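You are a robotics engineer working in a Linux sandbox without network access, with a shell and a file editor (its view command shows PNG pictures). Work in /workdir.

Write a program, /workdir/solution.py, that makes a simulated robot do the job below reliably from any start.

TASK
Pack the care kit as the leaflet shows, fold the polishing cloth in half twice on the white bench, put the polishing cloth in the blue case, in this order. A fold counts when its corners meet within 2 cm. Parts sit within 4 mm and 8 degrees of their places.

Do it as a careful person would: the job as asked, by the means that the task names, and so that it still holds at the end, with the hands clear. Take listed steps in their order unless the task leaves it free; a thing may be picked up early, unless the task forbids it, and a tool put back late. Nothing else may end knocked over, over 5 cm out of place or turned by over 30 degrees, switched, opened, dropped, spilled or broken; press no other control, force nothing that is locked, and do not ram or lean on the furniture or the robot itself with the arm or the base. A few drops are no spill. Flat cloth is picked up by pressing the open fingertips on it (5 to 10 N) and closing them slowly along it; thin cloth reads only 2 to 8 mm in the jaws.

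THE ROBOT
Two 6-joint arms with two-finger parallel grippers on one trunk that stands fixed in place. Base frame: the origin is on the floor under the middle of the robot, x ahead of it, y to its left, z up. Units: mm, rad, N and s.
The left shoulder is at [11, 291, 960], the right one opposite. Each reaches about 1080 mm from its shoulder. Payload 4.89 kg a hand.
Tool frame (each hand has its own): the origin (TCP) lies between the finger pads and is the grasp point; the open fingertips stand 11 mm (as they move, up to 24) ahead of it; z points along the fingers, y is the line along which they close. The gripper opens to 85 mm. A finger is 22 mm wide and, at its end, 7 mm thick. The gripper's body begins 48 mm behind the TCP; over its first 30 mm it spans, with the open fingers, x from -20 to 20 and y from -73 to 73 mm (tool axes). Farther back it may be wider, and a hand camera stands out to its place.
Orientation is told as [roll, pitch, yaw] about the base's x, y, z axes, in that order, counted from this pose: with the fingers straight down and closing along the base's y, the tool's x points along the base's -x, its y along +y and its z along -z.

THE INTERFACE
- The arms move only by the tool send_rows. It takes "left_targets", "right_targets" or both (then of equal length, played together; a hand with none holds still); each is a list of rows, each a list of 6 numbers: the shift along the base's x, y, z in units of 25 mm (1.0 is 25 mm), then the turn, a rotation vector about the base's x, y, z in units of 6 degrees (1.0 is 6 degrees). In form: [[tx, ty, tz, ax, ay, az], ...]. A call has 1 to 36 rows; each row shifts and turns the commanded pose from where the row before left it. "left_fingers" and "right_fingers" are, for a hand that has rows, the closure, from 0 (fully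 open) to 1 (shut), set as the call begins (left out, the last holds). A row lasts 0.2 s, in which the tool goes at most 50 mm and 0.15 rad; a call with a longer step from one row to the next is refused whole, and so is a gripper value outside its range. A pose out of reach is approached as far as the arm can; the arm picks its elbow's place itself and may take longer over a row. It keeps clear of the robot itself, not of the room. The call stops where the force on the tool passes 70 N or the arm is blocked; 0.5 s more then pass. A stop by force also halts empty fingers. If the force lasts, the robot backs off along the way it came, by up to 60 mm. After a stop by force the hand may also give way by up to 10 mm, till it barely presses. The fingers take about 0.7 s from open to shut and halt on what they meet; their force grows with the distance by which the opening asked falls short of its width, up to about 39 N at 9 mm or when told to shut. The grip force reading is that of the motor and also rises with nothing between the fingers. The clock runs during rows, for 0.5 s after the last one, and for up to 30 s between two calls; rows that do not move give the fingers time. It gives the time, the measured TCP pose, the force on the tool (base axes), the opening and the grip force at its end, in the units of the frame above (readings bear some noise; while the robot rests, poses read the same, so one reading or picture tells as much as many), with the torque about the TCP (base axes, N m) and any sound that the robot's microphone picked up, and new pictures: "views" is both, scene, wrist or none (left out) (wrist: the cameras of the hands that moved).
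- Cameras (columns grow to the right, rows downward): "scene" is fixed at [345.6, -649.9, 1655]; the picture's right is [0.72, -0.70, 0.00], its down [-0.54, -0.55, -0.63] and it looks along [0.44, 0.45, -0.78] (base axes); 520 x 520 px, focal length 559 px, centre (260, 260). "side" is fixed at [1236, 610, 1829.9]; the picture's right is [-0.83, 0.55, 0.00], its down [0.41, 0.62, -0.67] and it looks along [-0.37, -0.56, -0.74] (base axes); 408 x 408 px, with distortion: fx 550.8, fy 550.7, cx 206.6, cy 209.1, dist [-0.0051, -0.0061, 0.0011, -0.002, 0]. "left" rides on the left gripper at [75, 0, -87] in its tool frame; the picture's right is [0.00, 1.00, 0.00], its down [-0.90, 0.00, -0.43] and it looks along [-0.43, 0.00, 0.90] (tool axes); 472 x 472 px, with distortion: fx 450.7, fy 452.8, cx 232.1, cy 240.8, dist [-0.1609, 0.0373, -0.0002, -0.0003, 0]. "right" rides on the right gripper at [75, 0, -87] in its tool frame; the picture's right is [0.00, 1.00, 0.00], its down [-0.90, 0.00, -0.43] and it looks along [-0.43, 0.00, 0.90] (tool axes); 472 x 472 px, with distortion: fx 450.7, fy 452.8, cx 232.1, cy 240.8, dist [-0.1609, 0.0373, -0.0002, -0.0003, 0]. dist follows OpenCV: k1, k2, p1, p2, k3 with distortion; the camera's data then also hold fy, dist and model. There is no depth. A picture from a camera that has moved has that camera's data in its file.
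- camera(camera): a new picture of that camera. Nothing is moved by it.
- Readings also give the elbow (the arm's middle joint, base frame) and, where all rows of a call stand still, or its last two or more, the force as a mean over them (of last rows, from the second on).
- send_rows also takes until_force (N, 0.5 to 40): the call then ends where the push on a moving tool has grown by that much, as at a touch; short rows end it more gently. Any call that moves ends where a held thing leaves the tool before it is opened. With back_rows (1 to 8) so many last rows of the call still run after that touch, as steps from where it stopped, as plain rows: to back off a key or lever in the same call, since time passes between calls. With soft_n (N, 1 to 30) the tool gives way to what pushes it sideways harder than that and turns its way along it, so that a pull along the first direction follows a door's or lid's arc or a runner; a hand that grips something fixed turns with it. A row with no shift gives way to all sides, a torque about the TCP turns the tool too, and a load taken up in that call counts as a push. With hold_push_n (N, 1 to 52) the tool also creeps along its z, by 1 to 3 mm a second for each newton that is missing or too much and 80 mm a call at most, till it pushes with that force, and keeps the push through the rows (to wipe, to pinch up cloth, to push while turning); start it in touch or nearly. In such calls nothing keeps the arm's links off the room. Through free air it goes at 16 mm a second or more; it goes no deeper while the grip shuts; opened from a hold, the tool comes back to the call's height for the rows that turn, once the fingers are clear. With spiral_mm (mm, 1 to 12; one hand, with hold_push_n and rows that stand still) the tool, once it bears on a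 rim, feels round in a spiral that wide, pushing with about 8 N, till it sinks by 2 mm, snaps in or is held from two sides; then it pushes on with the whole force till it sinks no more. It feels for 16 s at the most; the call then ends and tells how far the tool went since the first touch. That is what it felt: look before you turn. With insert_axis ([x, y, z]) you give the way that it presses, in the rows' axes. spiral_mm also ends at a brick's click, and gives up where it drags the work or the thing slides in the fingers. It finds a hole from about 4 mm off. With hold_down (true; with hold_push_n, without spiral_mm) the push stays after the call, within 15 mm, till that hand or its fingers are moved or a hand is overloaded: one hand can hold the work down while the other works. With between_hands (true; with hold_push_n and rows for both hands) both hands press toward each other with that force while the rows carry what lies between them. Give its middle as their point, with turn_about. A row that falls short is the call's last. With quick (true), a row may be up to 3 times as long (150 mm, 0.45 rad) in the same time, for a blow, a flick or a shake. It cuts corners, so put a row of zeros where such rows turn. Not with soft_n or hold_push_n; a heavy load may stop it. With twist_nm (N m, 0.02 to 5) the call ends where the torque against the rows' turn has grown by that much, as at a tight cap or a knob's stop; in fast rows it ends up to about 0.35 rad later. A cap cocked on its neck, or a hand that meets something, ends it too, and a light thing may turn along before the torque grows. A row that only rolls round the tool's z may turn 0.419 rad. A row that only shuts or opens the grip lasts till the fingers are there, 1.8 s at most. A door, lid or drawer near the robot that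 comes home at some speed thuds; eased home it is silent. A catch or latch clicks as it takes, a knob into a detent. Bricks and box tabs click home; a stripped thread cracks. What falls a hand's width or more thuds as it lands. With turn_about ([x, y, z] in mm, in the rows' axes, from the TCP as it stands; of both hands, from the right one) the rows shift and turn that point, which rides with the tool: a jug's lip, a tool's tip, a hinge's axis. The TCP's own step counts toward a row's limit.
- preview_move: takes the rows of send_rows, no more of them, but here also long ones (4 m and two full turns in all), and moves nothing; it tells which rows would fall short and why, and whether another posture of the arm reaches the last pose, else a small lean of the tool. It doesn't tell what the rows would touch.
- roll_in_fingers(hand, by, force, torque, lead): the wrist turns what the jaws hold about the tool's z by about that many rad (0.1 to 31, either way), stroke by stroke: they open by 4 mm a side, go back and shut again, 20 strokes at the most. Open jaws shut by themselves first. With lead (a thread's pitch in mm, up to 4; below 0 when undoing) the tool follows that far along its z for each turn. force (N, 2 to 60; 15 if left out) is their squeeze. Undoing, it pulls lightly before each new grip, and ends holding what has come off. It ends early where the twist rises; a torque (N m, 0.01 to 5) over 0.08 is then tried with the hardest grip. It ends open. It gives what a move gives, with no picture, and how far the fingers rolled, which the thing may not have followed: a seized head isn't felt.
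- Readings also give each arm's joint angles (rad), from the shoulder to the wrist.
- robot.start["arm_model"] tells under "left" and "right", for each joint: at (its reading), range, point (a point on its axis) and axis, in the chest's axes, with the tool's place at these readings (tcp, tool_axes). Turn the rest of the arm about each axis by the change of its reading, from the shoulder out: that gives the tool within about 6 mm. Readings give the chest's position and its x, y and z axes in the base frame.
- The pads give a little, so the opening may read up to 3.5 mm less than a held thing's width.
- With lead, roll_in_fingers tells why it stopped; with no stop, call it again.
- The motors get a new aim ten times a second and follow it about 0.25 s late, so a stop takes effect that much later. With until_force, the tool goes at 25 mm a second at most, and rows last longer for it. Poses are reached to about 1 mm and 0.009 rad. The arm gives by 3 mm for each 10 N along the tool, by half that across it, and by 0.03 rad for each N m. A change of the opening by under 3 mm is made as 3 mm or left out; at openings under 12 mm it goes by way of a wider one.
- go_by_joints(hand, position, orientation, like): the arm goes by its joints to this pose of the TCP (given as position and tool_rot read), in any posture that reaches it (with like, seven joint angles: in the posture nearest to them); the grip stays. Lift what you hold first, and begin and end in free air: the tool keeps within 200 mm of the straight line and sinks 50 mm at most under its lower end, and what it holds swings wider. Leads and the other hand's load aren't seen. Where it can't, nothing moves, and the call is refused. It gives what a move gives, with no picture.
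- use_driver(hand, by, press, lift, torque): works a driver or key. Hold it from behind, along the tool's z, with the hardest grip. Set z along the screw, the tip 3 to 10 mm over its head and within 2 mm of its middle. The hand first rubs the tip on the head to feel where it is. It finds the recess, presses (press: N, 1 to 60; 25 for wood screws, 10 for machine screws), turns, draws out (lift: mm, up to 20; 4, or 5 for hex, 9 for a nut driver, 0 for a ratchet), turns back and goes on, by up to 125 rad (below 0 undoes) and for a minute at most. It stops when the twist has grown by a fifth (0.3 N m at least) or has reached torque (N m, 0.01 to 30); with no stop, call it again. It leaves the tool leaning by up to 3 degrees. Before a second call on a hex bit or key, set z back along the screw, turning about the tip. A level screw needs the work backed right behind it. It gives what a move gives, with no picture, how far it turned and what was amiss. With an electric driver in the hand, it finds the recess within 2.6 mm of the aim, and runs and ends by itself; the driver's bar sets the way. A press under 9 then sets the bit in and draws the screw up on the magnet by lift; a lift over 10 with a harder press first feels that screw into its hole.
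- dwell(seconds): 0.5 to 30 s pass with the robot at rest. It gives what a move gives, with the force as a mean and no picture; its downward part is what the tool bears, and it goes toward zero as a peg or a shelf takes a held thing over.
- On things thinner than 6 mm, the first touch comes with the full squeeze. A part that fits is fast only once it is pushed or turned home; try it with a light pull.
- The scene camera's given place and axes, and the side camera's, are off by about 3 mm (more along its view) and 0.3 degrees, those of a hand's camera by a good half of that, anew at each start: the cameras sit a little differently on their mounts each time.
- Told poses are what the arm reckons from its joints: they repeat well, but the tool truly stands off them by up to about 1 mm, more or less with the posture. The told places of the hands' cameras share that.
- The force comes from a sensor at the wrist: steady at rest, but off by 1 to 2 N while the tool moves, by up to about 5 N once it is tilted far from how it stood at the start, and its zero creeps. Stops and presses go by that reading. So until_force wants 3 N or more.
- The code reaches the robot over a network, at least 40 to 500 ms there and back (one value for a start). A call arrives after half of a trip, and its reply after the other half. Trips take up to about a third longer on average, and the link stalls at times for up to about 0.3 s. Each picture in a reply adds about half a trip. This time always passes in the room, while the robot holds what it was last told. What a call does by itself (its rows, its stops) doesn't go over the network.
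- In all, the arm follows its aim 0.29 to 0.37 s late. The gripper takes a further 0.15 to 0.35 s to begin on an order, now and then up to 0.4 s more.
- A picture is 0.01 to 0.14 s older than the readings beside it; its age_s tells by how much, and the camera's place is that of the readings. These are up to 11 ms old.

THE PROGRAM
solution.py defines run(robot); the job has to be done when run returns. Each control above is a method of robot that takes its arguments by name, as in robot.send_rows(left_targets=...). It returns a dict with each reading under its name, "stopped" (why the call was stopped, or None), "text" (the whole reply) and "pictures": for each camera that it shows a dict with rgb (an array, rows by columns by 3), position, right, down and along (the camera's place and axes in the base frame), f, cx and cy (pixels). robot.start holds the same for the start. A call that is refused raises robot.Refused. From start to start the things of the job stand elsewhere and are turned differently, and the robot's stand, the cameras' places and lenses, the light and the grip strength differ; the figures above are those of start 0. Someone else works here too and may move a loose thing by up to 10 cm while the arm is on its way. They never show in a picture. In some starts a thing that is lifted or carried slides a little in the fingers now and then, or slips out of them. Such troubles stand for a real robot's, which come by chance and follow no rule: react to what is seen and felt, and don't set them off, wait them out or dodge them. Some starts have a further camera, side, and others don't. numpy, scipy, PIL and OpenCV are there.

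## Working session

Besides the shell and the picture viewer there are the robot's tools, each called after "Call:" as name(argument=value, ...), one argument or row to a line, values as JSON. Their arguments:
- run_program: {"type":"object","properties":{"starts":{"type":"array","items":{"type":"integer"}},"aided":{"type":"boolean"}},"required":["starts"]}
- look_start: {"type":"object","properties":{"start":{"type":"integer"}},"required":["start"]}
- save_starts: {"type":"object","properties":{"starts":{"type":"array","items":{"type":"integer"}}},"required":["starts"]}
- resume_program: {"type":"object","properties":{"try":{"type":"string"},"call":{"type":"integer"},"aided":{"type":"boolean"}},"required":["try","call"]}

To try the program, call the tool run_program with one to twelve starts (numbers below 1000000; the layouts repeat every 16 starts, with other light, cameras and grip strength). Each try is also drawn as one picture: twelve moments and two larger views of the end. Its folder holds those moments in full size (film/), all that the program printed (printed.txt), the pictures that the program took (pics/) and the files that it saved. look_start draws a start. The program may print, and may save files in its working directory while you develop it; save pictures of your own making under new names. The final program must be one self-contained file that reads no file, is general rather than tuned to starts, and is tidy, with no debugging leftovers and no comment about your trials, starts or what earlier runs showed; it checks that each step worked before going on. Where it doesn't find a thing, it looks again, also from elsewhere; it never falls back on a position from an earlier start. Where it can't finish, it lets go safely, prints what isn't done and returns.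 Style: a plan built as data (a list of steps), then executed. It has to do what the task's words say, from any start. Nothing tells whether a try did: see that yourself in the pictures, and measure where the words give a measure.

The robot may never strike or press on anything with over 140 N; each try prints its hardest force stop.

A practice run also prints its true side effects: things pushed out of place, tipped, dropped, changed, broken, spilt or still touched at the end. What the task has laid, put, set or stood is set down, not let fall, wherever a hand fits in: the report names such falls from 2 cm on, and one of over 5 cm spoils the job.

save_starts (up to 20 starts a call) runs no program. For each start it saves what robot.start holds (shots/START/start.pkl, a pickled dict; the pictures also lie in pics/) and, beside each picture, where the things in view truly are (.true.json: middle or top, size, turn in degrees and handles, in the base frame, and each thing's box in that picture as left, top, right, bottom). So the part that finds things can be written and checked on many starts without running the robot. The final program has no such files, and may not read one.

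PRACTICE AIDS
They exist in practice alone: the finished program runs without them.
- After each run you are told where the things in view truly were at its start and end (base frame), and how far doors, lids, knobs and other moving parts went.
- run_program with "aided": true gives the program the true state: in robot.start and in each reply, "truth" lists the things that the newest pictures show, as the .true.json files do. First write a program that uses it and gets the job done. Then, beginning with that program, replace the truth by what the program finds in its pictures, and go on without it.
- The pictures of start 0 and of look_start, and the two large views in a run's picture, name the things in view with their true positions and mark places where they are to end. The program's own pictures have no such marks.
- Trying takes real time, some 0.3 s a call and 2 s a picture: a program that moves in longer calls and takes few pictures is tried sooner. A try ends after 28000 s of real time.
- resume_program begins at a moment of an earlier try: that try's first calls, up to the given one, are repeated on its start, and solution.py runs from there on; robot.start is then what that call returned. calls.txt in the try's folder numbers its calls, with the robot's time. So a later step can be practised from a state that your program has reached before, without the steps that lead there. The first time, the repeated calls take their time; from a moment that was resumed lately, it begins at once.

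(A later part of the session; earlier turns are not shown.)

Call:
run_program(
  starts=[132,133,134,135,144,145,146,147,152,153,157,159],
)

```text
start 132: the program ran to its end; ended at 452 s after 238 calls; force stops 0; side effects: none; picture: runs/044_start132/film.png
truly, at the start (base frame, mm): care case middle [771.0, -457.0, 752.0], turned -157.0 degrees; glass cleaner bottle middle [796.0, -159.0, 778.0], turned 46.0 degrees; brass gland middle [953.0, -210.0, 759.0], turned -60.0 degrees; grease tub middle [892.0, -194.0, 758.0], turned -55.0 degrees; stopping plug middle [663.0, -172.0, 754.0], turned -176.0 degrees; drying capsule middle [667.0, -226.0, 761.0], turned 141.0 degrees; touch-up paint pot middle [809.0, -236.0, 758.0], turned 78.0 degrees; polishing cloth middle [768.0, 102.0, 741.0], its own corners [[569.0, 254.0, 741.0], [618.0, -86.0, 741.0], [957.0, -44.0, 741.0], [908.0, 296.0, 741.0]], 100% lying open; white bench top [907.0, -50.0, 740.0], turned -90.0 degrees; blue case top [759.0, -429.0, 744.0], turned -157.0 degrees
truly, at the end (base frame, mm): care case middle [771.0, -457.0, 752.0], turned -157.0 degrees; glass cleaner bottle middle [914.0, -517.0, 782.0], turned -5.0 degrees; brass gland middle [874.0, -534.0, 763.0], turned -36.0 degrees; grease tub middle [835.0, -552.0, 762.0], turned -156.0 degrees; stopping plug middle [796.0, -569.0, 758.0], turned 143.0 degrees; drying capsule middle [755.0, -585.0, 765.0], turned 78.0 degrees; touch-up paint pot middle [717.0, -603.0, 762.0], turned 101.0 degrees; polishing cloth middle [754.0, -430.0, 749.0], its own corners [[644.0, -384.0, 745.0], [652.0, -383.0, 751.0], [644.0, -393.0, 749.0], [647.0, -389.0, 747.0]], 27% lying open; white bench top [907.0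, -50.0, 740.0], turned -90.0 degrees; blue case top [759.0, -429.0, 744.0], turned -157.0 degrees
The kit is packed, and the folded cloth is in the case.

start 133: the program ran to its end; ended at 418 s after 244 calls; force stops 0; side effects: none; picture: runs/044_start133/film.png
truly, at the start (base frame, mm): care case middle [730.0, -358.0, 752.0], turned 28.0 degrees; glass cleaner bottle middle [884.0, -10.0, 778.0], turned -70.0 degrees; brass gland middle [593.0, -16.0, 759.0], turned 21.0 degrees; grease tub middle [903.0, -93.0, 758.0], turned 141.0 degrees; stopping plug middle [598.0, -73.0, 754.0], turned -85.0 degrees; drying capsule middle [718.0, -105.0, 761.0], turned -62.0 degrees; touch-up paint pot middle [793.0, -41.0, 758.0], turned -95.0 degrees; polishing cloth middle [728.0, 262.0, 741.0], its own corners [[524.0, 407.0, 741.0], [585.0, 69.0, 741.0], [922.0, 122.0, 741.0], [862.0, 460.0, 741.0]], 100% lying open; white bench top [857.0, 100.0, 740.0], turned -90.0 degrees; blue case top [745.0, -385.0, 744.0], turned 28.0 degrees
truly, at the end (base frame, mm): care case middle [730.0, -358.0, 752.0], turned 28.0 degrees; glass cleaner bottle middle [583.0, -309.0, 782.0], turned -72.0 degrees; brass gland middle [621.0, -288.0, 763.0], turned -32.0 degrees; grease tub middle [660.0, -269.0, 762.0], turned 28.0 degrees; stopping plug middle [697.0, -248.0, 758.0], turned -93.0 degrees; drying capsule middle [735.0, -228.0, 765.0], turned -139.0 degrees; touch-up paint pot middle [774.0, -208.0, 762.0], turned -92.0 degrees; polishing cloth middle [740.0, -389.0, 749.0], its own corners [[627.0, -351.0, 745.0], [632.0, -348.0, 751.0], [628.0, -356.0, 749.0], [631.0, -356.0, 747.0]], 26% lying open; white bench top [857.0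, 100.0, 740.0], turned -90.0 degrees; blue case top [745.0, -385.0, 744.0], turned 28.0 degrees
The kit is packed, and the folded cloth is in the case.

start 134: the program ran to its end; ended at 454 s after 239 calls; force stops 0; side effects: none; picture: runs/044_start134/film.png
truly, at the start (base frame, mm): care case middle [740.0, -456.0, 752.0], turned -23.0 degrees; glass cleaner bottle middle [768.0, -183.0, 778.0], turned 35.0 degrees; brass gland middle [574.0, -163.0, 759.0], turned -7.0 degrees; grease tub middle [964.0, -234.0, 758.0], turned 131.0 degrees; stopping plug middle [858.0, -147.0, 754.0], turned -122.0 degrees; drying capsule middle [864.0, -227.0, 761.0], turned -180.0 degrees; touch-up paint pot middle [685.0, -150.0, 758.0], turned -164.0 degrees; polishing cloth middle [777.0, 79.0, 741.0], its own corners [[591.0, 247.0, 741.0], [612.0, -96.0, 741.0], [953.0, -82.0, 741.0], [933.0, 261.0, 741.0]], 100% lying open; white bench top [907.0, -50.0, 740.0], turned -90.0 degrees; blue case top [728.0, -485.0, 744.0], turned -23.0 degrees
truly, at the end (base frame, mm): care case middle [740.0, -456.0, 752.0], turned -23.0 degrees; glass cleaner bottle middle [685.0, -311.0, 782.0], turned 12.0 degrees; brass gland middle [724.0, -328.0, 763.0], turned -23.0 degrees; grease tub middle [764.0, -345.0, 762.0], turned -22.0 degrees; stopping plug middle [803.0, -361.0, 758.0], turned -83.0 degrees; drying capsule middle [843.0, -379.0, 765.0], turned -113.0 degrees; touch-up paint pot middle [883.0, -396.0, 762.0], turned 174.0 degrees; polishing cloth middle [725.0, -484.0, 749.0], its own corners [[681.0, -371.0, 745.0], [689.0, -376.0, 751.0], [677.0, -380.0, 748.0], [680.0, -378.0, 747.0]], 26% lying open; white bench top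 [907.0, -50.0, 740.0], turned -90.0 degrees; blue case top [728.0, -485.0, 744.0], turned -23.0 degrees
The kit is packed, and the folded cloth is in the case.

start 135: the program ran to its end; ended at 425 s after 232 calls; force stops 0; side effects: none; picture: runs/044_start135/film.png
truly, at the start (base frame, mm): care case middle [656.0, -445.0, 752.0], turned 1.0 degrees; glass cleaner bottle middle [845.0, -246.0, 778.0], turned -112.0 degrees; brass gland middle [688.0, -246.0, 759.0], turned 56.0 degrees; grease tub middle [819.0, -182.0, 758.0], turned -77.0 degrees; stopping plug middle [733.0, -193.0, 754.0], turned 159.0 degrees; drying capsule middle [868.0, -390.0, 761.0], turned 100.0 degrees; touch-up paint pot middle [559.0, -234.0, 758.0], turned 43.0 degrees; polishing cloth middle [650.0, 48.0, 741.0], its own corners [[459.0, 210.0, 741.0], [491.0, -132.0, 741.0], [832.0, -107.0, 741.0], [800.0, 235.0, 741.0]], 100% lying open; white bench top [807.0, -100.0, 740.0], turned -90.0 degrees; blue case top [657.0, -476.0, 744.0], turned 1.0 degrees
truly, at the end (base frame, mm): care case middle [656.0, -445.0, 752.0], turned 1.0 degrees; glass cleaner bottle middle [545.0, -337.0, 782.0], turned -80.0 degrees; brass gland middle [589.0, -335.0, 763.0], turned 1.0 degrees; grease tub middle [632.0, -333.0, 762.0], turned 1.0 degrees; stopping plug middle [674.0, -333.0, 758.0], turned -179.0 degrees; drying capsule middle [717.0, -331.0, 765.0], turned 12.0 degrees; touch-up paint pot middle [760.0, -330.0, 762.0], turned 30.0 degrees; polishing cloth middle [651.0, -478.0, 749.0], its own corners [[567.0, -393.0, 745.0], [572.0, -394.0, 751.0], [564.0, -399.0, 749.0], [567.0, -402.0, 747.0]], 26% lying open; white bench top [807.0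, -100.0, 740.0], turned -90.0 degrees; blue case top [657.0, -476.0, 744.0], turned 1.0 degrees
The kit is packed, and the folded cloth is in the case.

start 144: the program ran to its end; ended at 421 s after 234 calls; force stops 0; side effects: none; picture: runs/044_start144/film.png
truly, at the start (base frame, mm): care case middle [815.0, -401.0, 752.0], turned -85.0 degrees; glass cleaner bottle middle [970.0, -164.0, 778.0], turned -120.0 degrees; brass gland middle [699.0, -196.0, 759.0], turned -137.0 degrees; grease tub middle [870.0, -186.0, 758.0], turned 66.0 degrees; stopping plug middle [612.0, -363.0, 754.0], turned 4.0 degrees; drying capsule middle [622.0, -228.0, 761.0], turned 98.0 degrees; touch-up paint pot middle [768.0, -155.0, 758.0], turned 46.0 degrees; polishing cloth middle [798.0, 104.0, 741.0], its own corners [[606.0, 265.0, 741.0], [640.0, -77.0, 741.0], [980.0, -50.0, 741.0], [947.0, 291.0, 741.0]], 100% lying open; white bench top [907.0, -50.0, 740.0], turned -90.0 degrees; blue case top [784.0, -404.0, 744.0], turned -85.0 degrees
truly, at the end (base frame, mm): care case middle [815.0, -401.0, 752.0], turned -85.0 degrees; glass cleaner bottle middle [917.0, -284.0, 782.0], turned -70.0 degrees; brass gland middle [921.0, -327.0, 763.0], turned 155.0 degrees; grease tub middle [926.0, -371.0, 762.0], turned -85.0 degrees; stopping plug middle [929.0, -413.0, 758.0], turned -25.0 degrees; drying capsule middle [932.0, -456.0, 765.0], turned 87.0 degrees; touch-up paint pot middle [936.0, -499.0, 762.0], turned 35.0 degrees; polishing cloth middle [782.0, -402.0, 749.0], its own corners [[866.0, -313.0, 745.0], [860.0, -319.0, 751.0], [852.0, -311.0, 749.0], [855.0, -313.0, 747.0]], 26% lying open; white bench top [907.0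, -50.0, 740.0], turned -90.0 degrees; blue case top [784.0, -404.0, 744.0], turned -85.0 degrees
The kit is packed, and the folded cloth is in the case.

start 145: the program ran to its end; ended at 446 s after 237 calls; force stops 0; side effects: none; picture: runs/044_start145/film.png
truly, at the start (base frame, mm): care case middle [697.0, -425.0, 752.0], turned -22.0 degrees; glass cleaner bottle middle [867.0, -116.0, 778.0], turned -82.0 degrees; brass gland middle [492.0, -12.0, 759.0], turned 122.0 degrees; grease tub middle [801.0, -184.0, 758.0], turned -148.0 degrees; stopping plug middle [649.0, -151.0, 754.0], turned -33.0 degrees; drying capsule middle [492.0, -87.0, 761.0], turned 12.0 degrees; touch-up paint pot middle [497.0, -166.0, 758.0], turned 34.0 degrees; polishing cloth middle [690.0, 109.0, 741.0], its own corners [[504.0, 276.0, 741.0], [526.0, -67.0, 741.0], [867.0, -51.0, 741.0], [845.0, 291.0, 741.0]], 100% lying open; white bench top [807.0, 0.0, 740.0], turned -90.0 degrees; blue case top [685.0, -453.0, 744.0], turned -22.0 degrees
truly, at the end (base frame, mm): care case middle [697.0, -425.0, 752.0], turned -22.0 degrees; glass cleaner bottle middle [638.0, -281.0, 782.0], turned -104.0 degrees; brass gland middle [678.0, -297.0, 763.0], turned 99.0 degrees; grease tub middle [718.0, -312.0, 762.0], turned -24.0 degrees; stopping plug middle [759.0, -328.0, 758.0], turned -82.0 degrees; drying capsule middle [798.0, -345.0, 765.0], turned 53.0 degrees; touch-up paint pot middle [838.0, -360.0, 762.0], turned 12.0 degrees; polishing cloth middle [679.0, -451.0, 749.0], its own corners [[635.0, -340.0, 745.0], [634.0, -344.0, 751.0], [625.0, -349.0, 749.0], [628.0, -349.0, 747.0]], 26% lying open; white bench top [807.0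, 0.0, 740.0], turned -90.0 degrees; blue case top [685.0, -453.0, 744.0], turned -22.0 degrees
The kit is packed, and the folded cloth is in the case.

start 146: the program ran to its end; ended at 539 s after 249 calls; force stops 0; side effects: none; picture: runs/044_start146/film.png
truly, at the start (base frame, mm): care case middle [700.0, -385.0, 752.0], turned 85.0 degrees; glass cleaner bottle middle [508.0, -124.0, 778.0], turned -10.0 degrees; brass gland middle [578.0, -185.0, 759.0], turned -127.0 degrees; grease tub middle [732.0, -196.0, 758.0], turned 38.0 degrees; stopping plug middle [501.0, -244.0, 754.0], turned 58.0 degrees; drying capsule middle [671.0, -187.0, 761.0], turned 70.0 degrees; touch-up paint pot middle [767.0, -131.0, 758.0], turned -59.0 degrees; polishing cloth middle [673.0, 155.0, 741.0], its own corners [[532.0, 362.0, 741.0], [471.0, 24.0, 741.0], [806.0, -43.0, 741.0], [867.0, 295.0, 741.0]], 100% lying open; white bench top [807.0, 0.0, 740.0], turned -90.0 degrees; blue case top [731.0, -387.0, 744.0], turned 85.0 degrees
truly, at the end (base frame, mm): care case middle [700.0, -385.0, 752.0], turned 85.0 degrees; glass cleaner bottle middle [579.0, -482.0, 782.0], turned -45.0 degrees; brass gland middle [583.0, -438.0, 763.0], turned 145.0 degrees; grease tub middle [587.0, -396.0, 762.0], turned 86.0 degrees; stopping plug middle [591.0, -353.0, 758.0], turned -35.0 degrees; drying capsule middle [594.0, -310.0, 765.0], turned 50.0 degrees; touch-up paint pot middle [597.0, -268.0, 762.0], turned -79.0 degrees; polishing cloth middle [730.0, -384.0, 749.0], its own corners [[828.0, -311.0, 745.0], [822.0, -316.0, 751.0], [817.0, -307.0, 749.0], [815.0, -309.0, 747.0]], 26% lying open; white bench top [807.0, 0.0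, 740.0], turned -90.0 degrees; blue case top [731.0, -387.0, 744.0], turned 85.0 degrees
The kit is packed, and the folded cloth is in the case.

start 147: the program ran to its end; ended at 447 s after 254 calls; force stops 0; side effects: none; picture: runs/044_start147/film.png
truly, at the start (base frame, mm): care case middle [620.0, -248.0, 752.0], turned -96.0 degrees; glass cleaner bottle middle [788.0, -36.0, 778.0], turned -177.0 degrees; brass gland middle [409.0, -29.0, 759.0], turned 172.0 degrees; grease tub middle [500.0, -20.0, 758.0], turned -145.0 degrees; stopping plug middle [607.0, -20.0, 754.0], turned -3.0 degrees; drying capsule middle [714.0, 9.0, 761.0], turned 92.0 degrees; touch-up paint pot middle [683.0, -54.0, 758.0], turned -74.0 degrees; polishing cloth middle [621.0, 279.0, 741.0], its own corners [[446.0, 458.0, 741.0], [446.0, 115.0, 741.0], [787.0, 107.0, 741.0], [788.0, 451.0, 741.0]], 100% lying open; white bench top [757.0, 100.0, 740.0], turned -90.0 degrees; blue case top [590.0, -244.0, 744.0], turned -96.0 degrees
truly, at the end (base frame, mm): care case middle [620.0, -248.0, 752.0], turned -96.0 degrees; glass cleaner bottle middle [744.0, -153.0, 782.0], turned 177.0 degrees; brass gland middle [739.0, -197.0, 763.0], turned -157.0 degrees; grease tub middle [734.0, -239.0, 762.0], turned -95.0 degrees; stopping plug middle [729.0, -282.0, 758.0], turned 24.0 degrees; drying capsule middle [724.0, -324.0, 765.0], turned 55.0 degrees; touch-up paint pot middle [719.0, -367.0, 762.0], turned -96.0 degrees; polishing cloth middle [586.0, -238.0, 749.0], its own corners [[686.0, -170.0, 745.0], [681.0, -171.0, 751.0], [674.0, -163.0, 749.0], [673.0, -167.0, 747.0]], 26% lying open; white bench top [757.0, 100.0,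 740.0], turned -90.0 degrees; blue case top [590.0, -244.0, 744.0], turned -96.0 degrees
The kit is packed, and the folded cloth is in the case.

start 152: the program ran to its end; ended at 413 s after 233 calls; force stops 0; side effects: none; picture: runs/044_start152/film.png
truly, at the start (base frame, mm): care case middle [772.0, -370.0, 752.0], turned 0.0 degrees; glass cleaner bottle middle [964.0, -80.0, 778.0], turned -56.0 degrees; brass gland middle [816.0, -162.0, 759.0], turned 47.0 degrees; grease tub middle [898.0, -150.0, 758.0], turned -17.0 degrees; stopping plug middle [611.0, -173.0, 754.0], turned -170.0 degrees; drying capsule middle [614.0, -108.0, 761.0], turned -95.0 degrees; touch-up paint pot middle [714.0, -121.0, 758.0], turned -138.0 degrees; polishing cloth middle [777.0, 184.0, 741.0], its own corners [[628.0, 385.0, 741.0], [581.0, 45.0, 741.0], [918.0, -8.0, 741.0], [965.0, 332.0, 741.0]], 100% lying open; white bench top [907.0, 0.0, 740.0], turned -90.0 degrees; blue case top [772.0, -401.0, 744.0], turned 0.0 degrees
truly, at the end (base frame, mm): care case middle [772.0, -370.0, 752.0], turned 0.0 degrees; glass cleaner bottle middle [664.0, -258.0, 782.0], turned -71.0 degrees; brass gland middle [708.0, -258.0, 763.0], turned 0.0 degrees; grease tub middle [751.0, -258.0, 762.0], turned 1.0 degrees; stopping plug middle [794.0, -258.0, 758.0], turned -120.0 degrees; drying capsule middle [837.0, -259.0, 765.0], turned -20.0 degrees; touch-up paint pot middle [880.0, -259.0, 762.0], turned -154.0 degrees; polishing cloth middle [768.0, -402.0, 749.0], its own corners [[686.0, -314.0, 745.0], [693.0, -317.0, 751.0], [684.0, -324.0, 749.0], [687.0, -321.0, 747.0]], 26% lying open; white bench top [907.0, 0.0, 740.0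], turned -90.0 degrees; blue case top [772.0, -401.0, 744.0], turned 0.0 degrees
The kit is packed, and the folded cloth is in the case.

start 153: the program ran to its end; ended at 459 s after 235 calls; force stops 0; side effects: none; picture: runs/044_start153/film.png
truly, at the start (base frame, mm): care case middle [794.0, -437.0, 752.0], turned -25.0 degrees; glass cleaner bottle middle [1016.0, -274.0, 778.0], turned 44.0 degrees; brass gland middle [648.0, -57.0, 759.0], turned -170.0 degrees; grease tub middle [921.0, -194.0, 758.0], turned 11.0 degrees; stopping plug middle [660.0, -155.0, 754.0], turned -44.0 degrees; drying capsule middle [702.0, -207.0, 761.0], turned 147.0 degrees; touch-up paint pot middle [810.0, -182.0, 758.0], turned -132.0 degrees; polishing cloth middle [831.0, 104.0, 741.0], its own corners [[658.0, 285.0, 741.0], [660.0, -56.0, 751.0], [995.0, -70.0, 741.0], [1000.0, 274.0, 741.0]], 100% lying open; white bench top [957.0, -50.0, 740.0], turned -90.0 degrees; blue case top [781.0, -466.0, 744.0], turned -25.0 degrees
truly, at the end (base frame, mm): care case middle [794.0, -437.0, 752.0], turned -25.0 degrees; glass cleaner bottle middle [742.0, -291.0, 782.0], turned 49.0 degrees; brass gland middle [783.0, -308.0, 763.0], turned 155.0 degrees; grease tub middle [822.0, -327.0, 762.0], turned -25.0 degrees; stopping plug middle [860.0, -345.0, 758.0], turned -24.0 degrees; drying capsule middle [900.0, -364.0, 765.0], turned -133.0 degrees; touch-up paint pot middle [939.0, -381.0, 762.0], turned -157.0 degrees; polishing cloth middle [776.0, -465.0, 749.0], its own corners [[737.0, -352.0, 745.0], [745.0, -355.0, 751.0], [732.0, -356.0, 748.0], [734.0, -358.0, 747.0]], 27% lying open; white bench top [957.0, -50.0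, 740.0], turned -90.0 degrees; blue case top [781.0, -466.0, 744.0], turned -25.0 degrees
The kit is packed, and the folded cloth is in the case.

start 157: the program ran to its end; ended at 504 s after 247 calls; force stops 0; side effects: none; picture: runs/044_start157/film.png
truly, at the start (base frame, mm): care case middle [845.0, -394.0, 752.0], turned 13.0 degrees; glass cleaner bottle middle [1003.0, -133.0, 778.0], turned -73.0 degrees; brass gland middle [712.0, -182.0, 759.0], turned 64.0 degrees; grease tub middle [887.0, -150.0, 758.0], turned -94.0 degrees; stopping plug middle [640.0, -299.0, 754.0], turned 34.0 degrees; drying capsule middle [619.0, -121.0, 761.0], turned 158.0 degrees; touch-up paint pot middle [774.0, -173.0, 758.0], turned 161.0 degrees; polishing cloth middle [833.0, 112.0, 741.0], its own corners [[646.0, 278.0, 741.0], [670.0, -64.0, 741.0], [1011.0, -48.0, 741.0], [987.0, 295.0, 741.0]], 100% lying open; white bench top [957.0, -50.0, 740.0], turned -90.0 degrees; blue case top [852.0, -424.0, 744.0], turned 13.0 degrees
truly, at the end (base frame, mm): care case middle [845.0, -394.0, 752.0], turned 13.0 degrees; glass cleaner bottle middle [715.0, -310.0, 782.0], turned -90.0 degrees; brass gland middle [757.0, -300.0, 763.0], turned 13.0 degrees; grease tub middle [799.0, -290.0, 762.0], turned 13.0 degrees; stopping plug middle [841.0, -280.0, 758.0], turned 73.0 degrees; drying capsule middle [883.0, -270.0, 765.0], turned 48.0 degrees; touch-up paint pot middle [924.0, -261.0, 762.0], turned 144.0 degrees; polishing cloth middle [847.0, -424.0, 749.0], its own corners [[747.0, -356.0, 745.0], [755.0, -357.0, 750.0], [749.0, -365.0, 748.0], [749.0, -364.0, 747.0]], 26% lying open; white bench top [957.0, -50.0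, 740.0], turned -90.0 degrees; blue case top [852.0, -424.0, 744.0], turned 13.0 degrees
The kit is packed, and the folded cloth is in the case.

start 159: the program ran to its end; ended at 500 s after 235 calls; force stops 0; side effects: none; picture: runs/044_start159/film.png
truly, at the start (base frame, mm): care case middle [654.0, -444.0, 752.0], turned 87.0 degrees; glass cleaner bottle middle [676.0, -207.0, 778.0], turned -46.0 degrees; brass gland middle [416.0, -237.0, 759.0], turned -67.0 degrees; grease tub middle [556.0, -254.0, 758.0], turned -23.0 degrees; stopping plug middle [490.0, -138.0, 754.0], turned -103.0 degrees; drying capsule middle [468.0, -261.0, 761.0], turned -65.0 degrees; touch-up paint pot middle [451.0, -45.0, 758.0], turned 17.0 degrees; polishing cloth middle [652.0, 76.0, 741.0], its own corners [[460.0, 236.0, 741.0], [494.0, -105.0, 741.0], [835.0, -78.0, 741.0], [801.0, 264.0, 741.0]], 100% lying open; white bench top [757.0, -50.0, 740.0], turned -90.0 degrees; blue case top [685.0, -446.0, 744.0], turned 87.0 degrees
truly, at the end (base frame, mm): care case middle [654.0, -444.0, 752.0], turned 87.0 degrees; glass cleaner bottle middle [536.0, -544.0, 782.0], turned -79.0 degrees; brass gland middle [538.0, -501.0, 763.0], turned -94.0 degrees; grease tub middle [541.0, -459.0, 762.0], turned 90.0 degrees; stopping plug middle [544.0, -416.0, 758.0], turned 147.0 degrees; drying capsule middle [545.0, -373.0, 765.0], turned -68.0 degrees; touch-up paint pot middle [549.0, -330.0, 762.0], turned -17.0 degrees; polishing cloth middle [686.0, -438.0, 749.0], its own corners [[777.0, -362.0, 745.0], [772.0, -362.0, 751.0], [768.0, -354.0, 748.0], [764.0, -357.0, 746.0]], 26% lying open; white bench top [757.0, -50.0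, 740.0], turned -90.0 degrees; blue case top [685.0, -446.0, 744.0], turned 87.0 degrees
The kit is packed, and the folded cloth is in the case.
```

```bash
cd /workdir && md5sum solution.py && ls && ls -d tries/044* runs/044* 2>/dev/null; cat sh.py; echo ----; cat m43.py
```

```text
fd5bacbdaddd2b7335052a3482ad5c55  solution.py
D.py
L.py
__pycache__
chk.py
cmp.py
cmp2.py
dev.py
dev2.py
e1.py
e10.py
e11.py
e12.py
e13.py
e14.py
e15.py
e16.py
e17.py
e18.py
e19.py
e2.py
e20.py
e21.py
e22.py
e23.py
e24.py
e25.py
e26.py
e27.py
e28.py
e3.py
e4.py
e5.py
e6.py
e7.py
e8.py
e9.py
last.sh
lib0.py
logs.sh
lying.pkl
m43.py
mk.sh
mkdev.sh
mkfinal.sh
old
pics
runs
sh.py
sheet.py
shots
solution.py
src
start0
t1.py
t10.py
t11.py
t12.py
t13.py
t14.py
t15.py
t16.py
t17.py
t18.py
t19.py
t2.py
t20.py
t21.py
t22.py
t23.py
t3.py
t4.py
t5.py
t6.py
t7.py
t8.py
t9.py
tilted.pkl
tilted2.pkl
tilted_old.pkl
v
x_common.py
runs/044_start132
runs/044_start133
runs/044_start134
runs/044_start135
runs/044_start144
runs/044_start145
runs/044_start146
runs/044_start147
runs/044_start152
runs/044_start153
runs/044_start157
runs/044_start159
import sys,cv2,glob,os,numpy as np
d=sys.argv[1]; a,b=int(sys.argv[2]),int(sys.argv[3]); cols=int(sys.argv[4]) if len(sys.argv)>4 else 5; S=int(sys.argv[5]) if len(sys.argv)>5 else 300
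ims=[]
for f in sorted(glob.glob(f'runs/{d}/pics/*.png')):
    n=int(os.path.basename(f)[:3])
    if a<=n<=b and 'scene' not in f:
        im=cv2.resize(cv2.imread(f)[::-1,::-1],(S,S),interpolation=cv2.INTER_AREA); cv2.putText(im,os.path.basename(f)[:5],(3,S-5),0,0.5,(255,0,255),1); ims.append(im)
while len(ims)%cols: ims.append(ims[0]*0)
cv2.imwrite('v/a.png',np.vstack([np.hstack(ims[i:i+cols]) for i in range(0,len(ims),cols)]))
----
import numpy as np
D={120:((772,-370,0),[(664,-258,782),(708,-259,763,60),(750,-259,762,1),(794,-259,758,180),(837,-258,765),(880,-260,762)],[[685,-314,745],[693,-312,751],[686,-319,749],[685,-321,747]]),
121:((794,-437,-25),[(743,-290,782),(782,-308,763,155),(822,-327,762,-25),(862,-345,758,-85),(899,-363,765),(939,-381,762)],[[744,-349,745],[747,-357,751],[734,-357,748],[742,-356,747]]),
122:((786,-443,-58),[(823,-292,782),(846,-328,763,2),(870,-365,762,-57),(893,-401,758,-118),(915,-437,765),(938,-474,762)],[[784,-338,745],[787,-347,752],[775,-340,748],[777,-343,747]]),
123:((760,-412,-90),[(873,-305,782),(872,-347,763,-150),(872,-390,762,-90),(872,-433,758,-30),(872,-477,765),(872,-520,762)],[[816,-327,745],[812,-334,751],[808,-326,749],[809,-329,747]]),
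124:((750,-397,-104),[(884,-320,782),(874,-362,763,76),(864,-403,762,-103),(854,-446,758,16),(843,-486,765),(833,-529,762)],[[827,-329,745],[823,-331,751],[818,-320,748],[819,-327,747]]),
125:((845,-394,13),[(715,-309,782),(757,-299,763,13),(800,-290,762,13),(841,-280,758,13),(883,-269,765),(925,-261,762)],[[749,-362,745],[758,-360,750],[749,-370,748],[752,-365,747]]),
126:((728,-372,-16),[(656,-234,782),(697,-246,763,44),(738,-259,762,-17),(780,-271,758,-16),(820,-284,765),(862,-295,762)],[[665,-293,745],[668,-297,751],[657,-300,750],[664,-300,747]]),
127:((654,-444,87),[(536,-544,782),(539,-503,763,27),(541,-460,762,87),(544,-417,758,148),(545,-374,765),(548,-330,762)],[[773,-359,745],[771,-362,751],[770,-353,749],[766,-353,747]]),
128:((815,-401,-85),[(917,-286,782),(921,-327,763,155),(925,-369,762,-84),(929,-413,758,-25),(932,-456,765),(936,-499,762)],[[867,-308,745],[860,-310,751],[853,-303,748],[856,-310,747]]),
129:((697,-424,-22),[(638,-281,782),(677,-297,763,98),(719,-312,762,-22),(759,-329,758,-82),(798,-345,765),(838,-360,762)],[[638,-341,745],[640,-347,751],[629,-349,749],[634,-347,747]]),
130:((700,-384,85),[(579,-482,782),(583,-439,763,145),(587,-396,762,85),(590,-353,758,85),(594,-311,765),(598,-268,762)],[[829,-314,745],[822,-315,751],[817,-306,749],[816,-308,747]]),
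131:((620,-248,-96),[(743,-153,782),(739,-197,763,-157),(734,-239,762,-96),(729,-281,758,24),(724,-324,765),(719,-367,762)],[[687,-167,745],[681,-169,751],[677,-161,748],[675,-164,747]])}
for n,((x,y,a),P,C) in D.items():
    r=np.radians(a); R=np.array([[np.cos(r),-np.sin(r)],[np.sin(r),np.cos(r)]]); C=np.array(C)
    e=[np.linalg.norm(np.array(p[:2])-([x,y]+R@[-107.5+43*k,112])) for k,p in enumerate(P)]
    t=[(P[k][3]-a+m/2)%m-m/2 for k,m in ((1,60),(2,360),(3,60))]
    print(n,'part off %.1f'%max(e),'turn',max(map(abs,t)),'corners %.1f'%max(np.linalg.norm(p-q) for p in C for q in C))
```

```bash
cd /workdir && for d in runs/044_*; do echo "$d right=$(ls $d/pics | grep -c 'right.png') left=$(ls $d/pics | grep -c 'left.png') calls=$(wc -l < $d/calls.txt)"; tail -3 $d/printed.txt; done; ls runs/044_start147
```

```text
runs/044_start132 right=57 left=6 calls=238
The kit is packed, and the folded cloth is in the case.
runs/044_start133 right=59 left=6 calls=244
The kit is packed, and the folded cloth is in the case.
runs/044_start134 right=57 left=6 calls=239
The kit is packed, and the folded cloth is in the case.
runs/044_start135 right=54 left=6 calls=232
The kit is packed, and the folded cloth is in the case.
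runs/044_start144 right=55 left=6 calls=234
The kit is packed, and the folded cloth is in the case.
runs/044_start145 right=54 left=6 calls=237
The kit is packed, and the folded cloth is in the case.
runs/044_start146 right=60 left=6 calls=249
The kit is packed, and the folded cloth is in the case.
runs/044_start147 right=64 left=6 calls=254
The kit is packed, and the folded cloth is in the case.
runs/044_start152 right=54 left=6 calls=233
The kit is packed, and the folded cloth is in the case.
runs/044_start153 right=54 left=6 calls=235
The kit is packed, and the folded cloth is in the case.
runs/044_start157 right=60 left=6 calls=247
The kit is packed, and the folded cloth is in the case.
runs/044_start159 right=54 left=6 calls=235
The kit is packed, and the folded cloth is in the case.
calls.txt
film
film.png
pics
printed.txt
solution.py
```

```bash
cd /workdir && for n in 147 146 157 133; do python3 sh.py 044_start$n 3 200 12 130; cp v/a.png v/c$n.png; done; ls v/c1*.png
```

```text
v/c133.png
v/c146.png
v/c147.png
v/c157.png
```

View /workdir/v/c147.png

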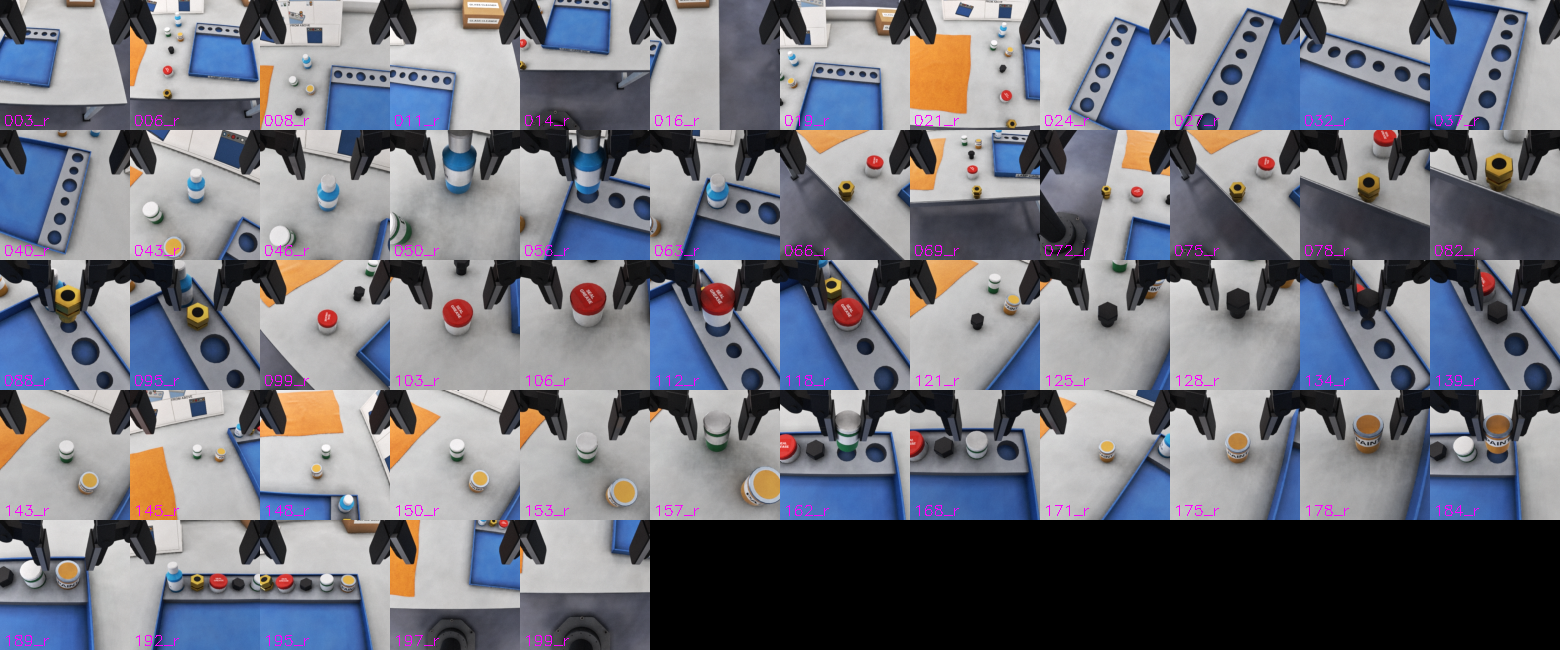

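View /workdir/v/c146.png

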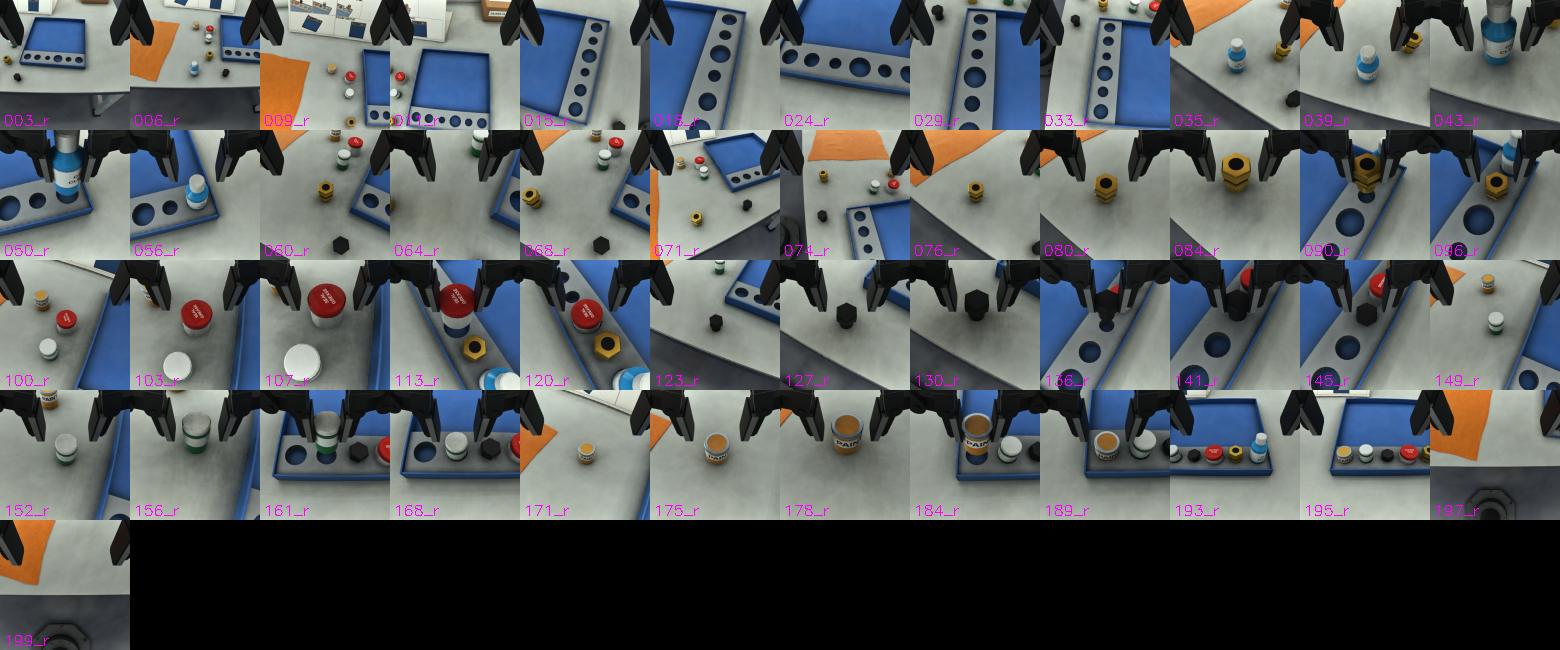

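View /workdir/v/c157.png

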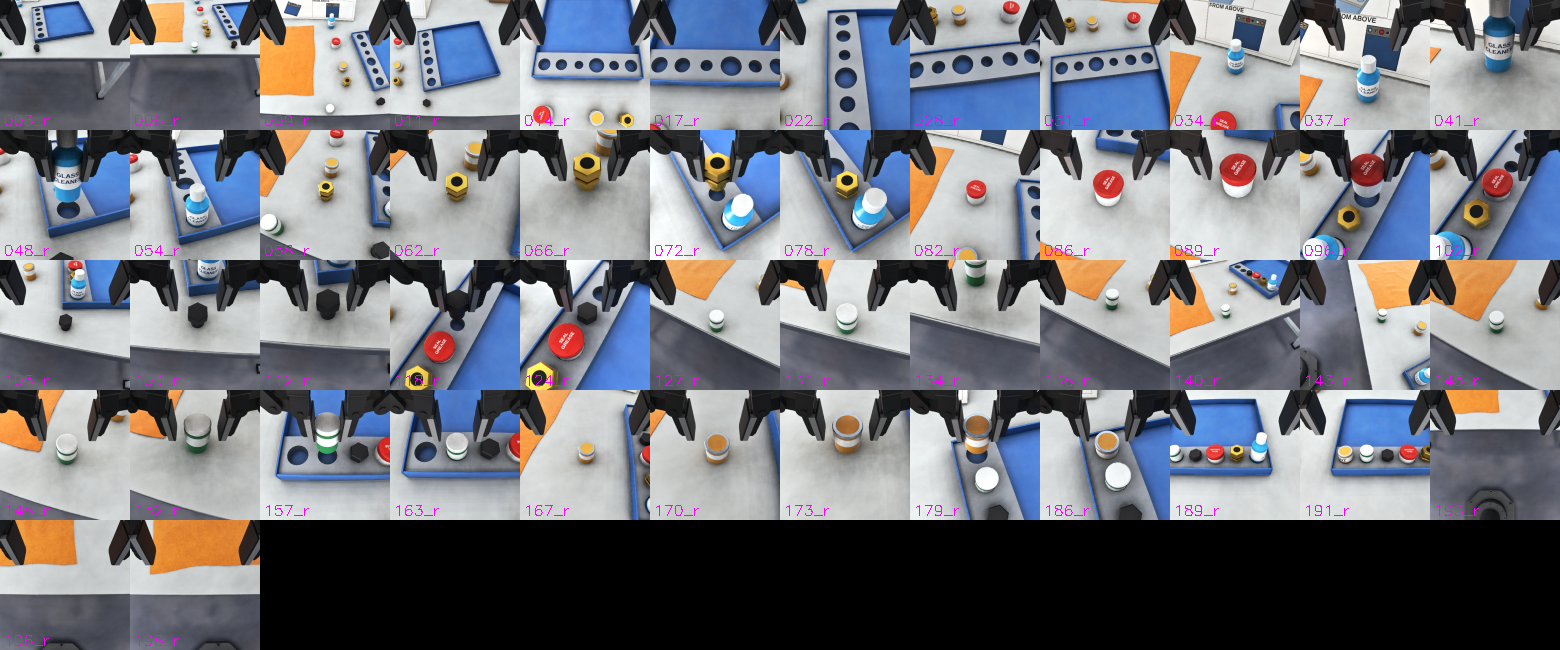

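View /workdir/v/c133.png

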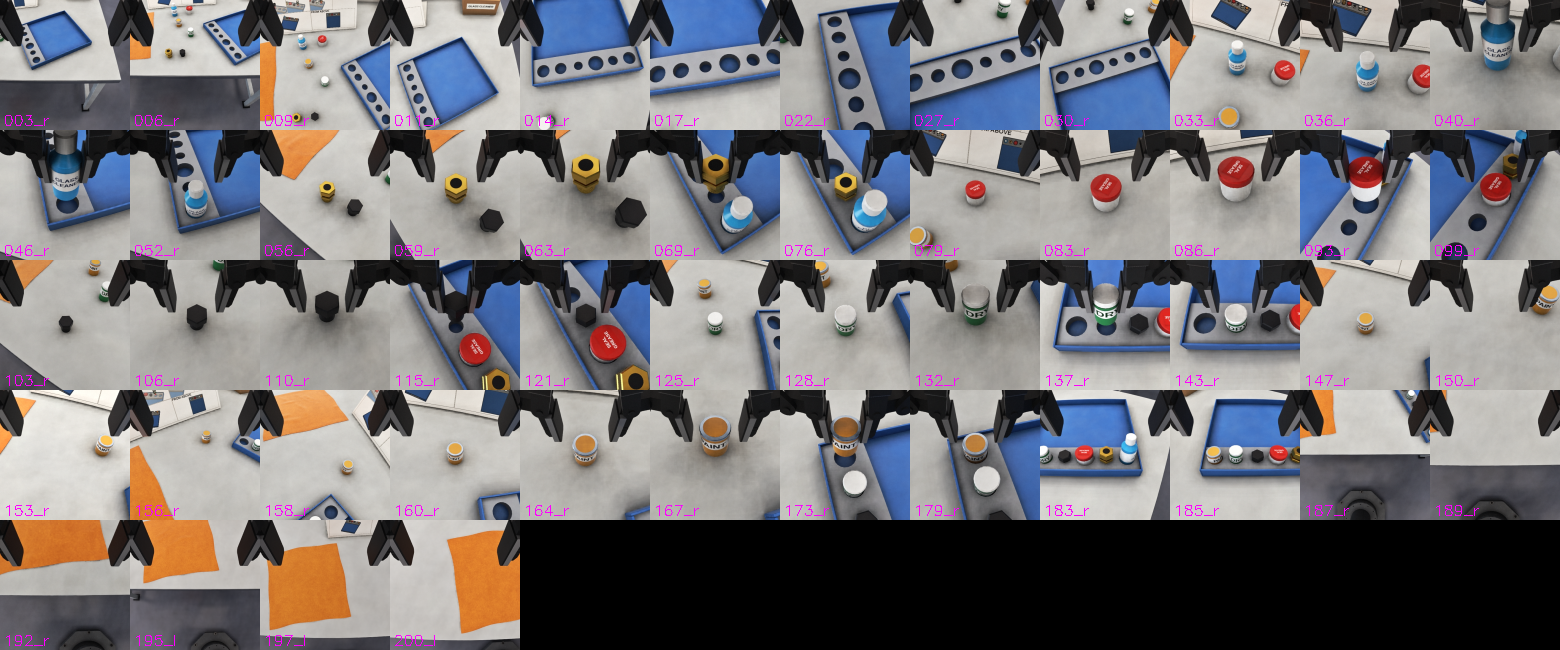

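```bash
cd /workdir && sed -n 130,147p runs/044_start146/calls.txt | cut -c1-220; for n in 132 134 144; do python3 sh.py 044_start$n 3 200 19 82; cp v/a.png v/c$n.png; done; python3 -c "
import cv2,numpy as np
cv2.imwrite('v/c3.png',np.vstack([cv2.imread(f'v/c{n}.png') for n in (132,134,144)]))
ims=[cv2.imread(f'runs/044_start146/pics/{n}_right.png')[::-1,::-1] for n in (136,141,145)]
cv2.imwrite('v/c4.png',np.hstack(ims))
"; cmp solution.py runs/044_start146/solution.py && echo same file
```

```text
130 250.8 s send_rows
131 252.7 s send_rows
132 254.0 s send_rows
133 256.9 s send_rows
134 258.6 s send_rows
135 260.3 s send_rows
136 261.6 s send_rows
137 263.3 s send_rows
138 265.6 s send_rows
139 266.9 s send_rows
140 269.8 s send_rows
141 271.3 s send_rows
142 272.6 s send_rows
143 274.1 s send_rows
144 276.4 s send_rows
145 277.7 s send_rows
146 279.8 s send_rows
147 281.3 s send_rows
same file
```

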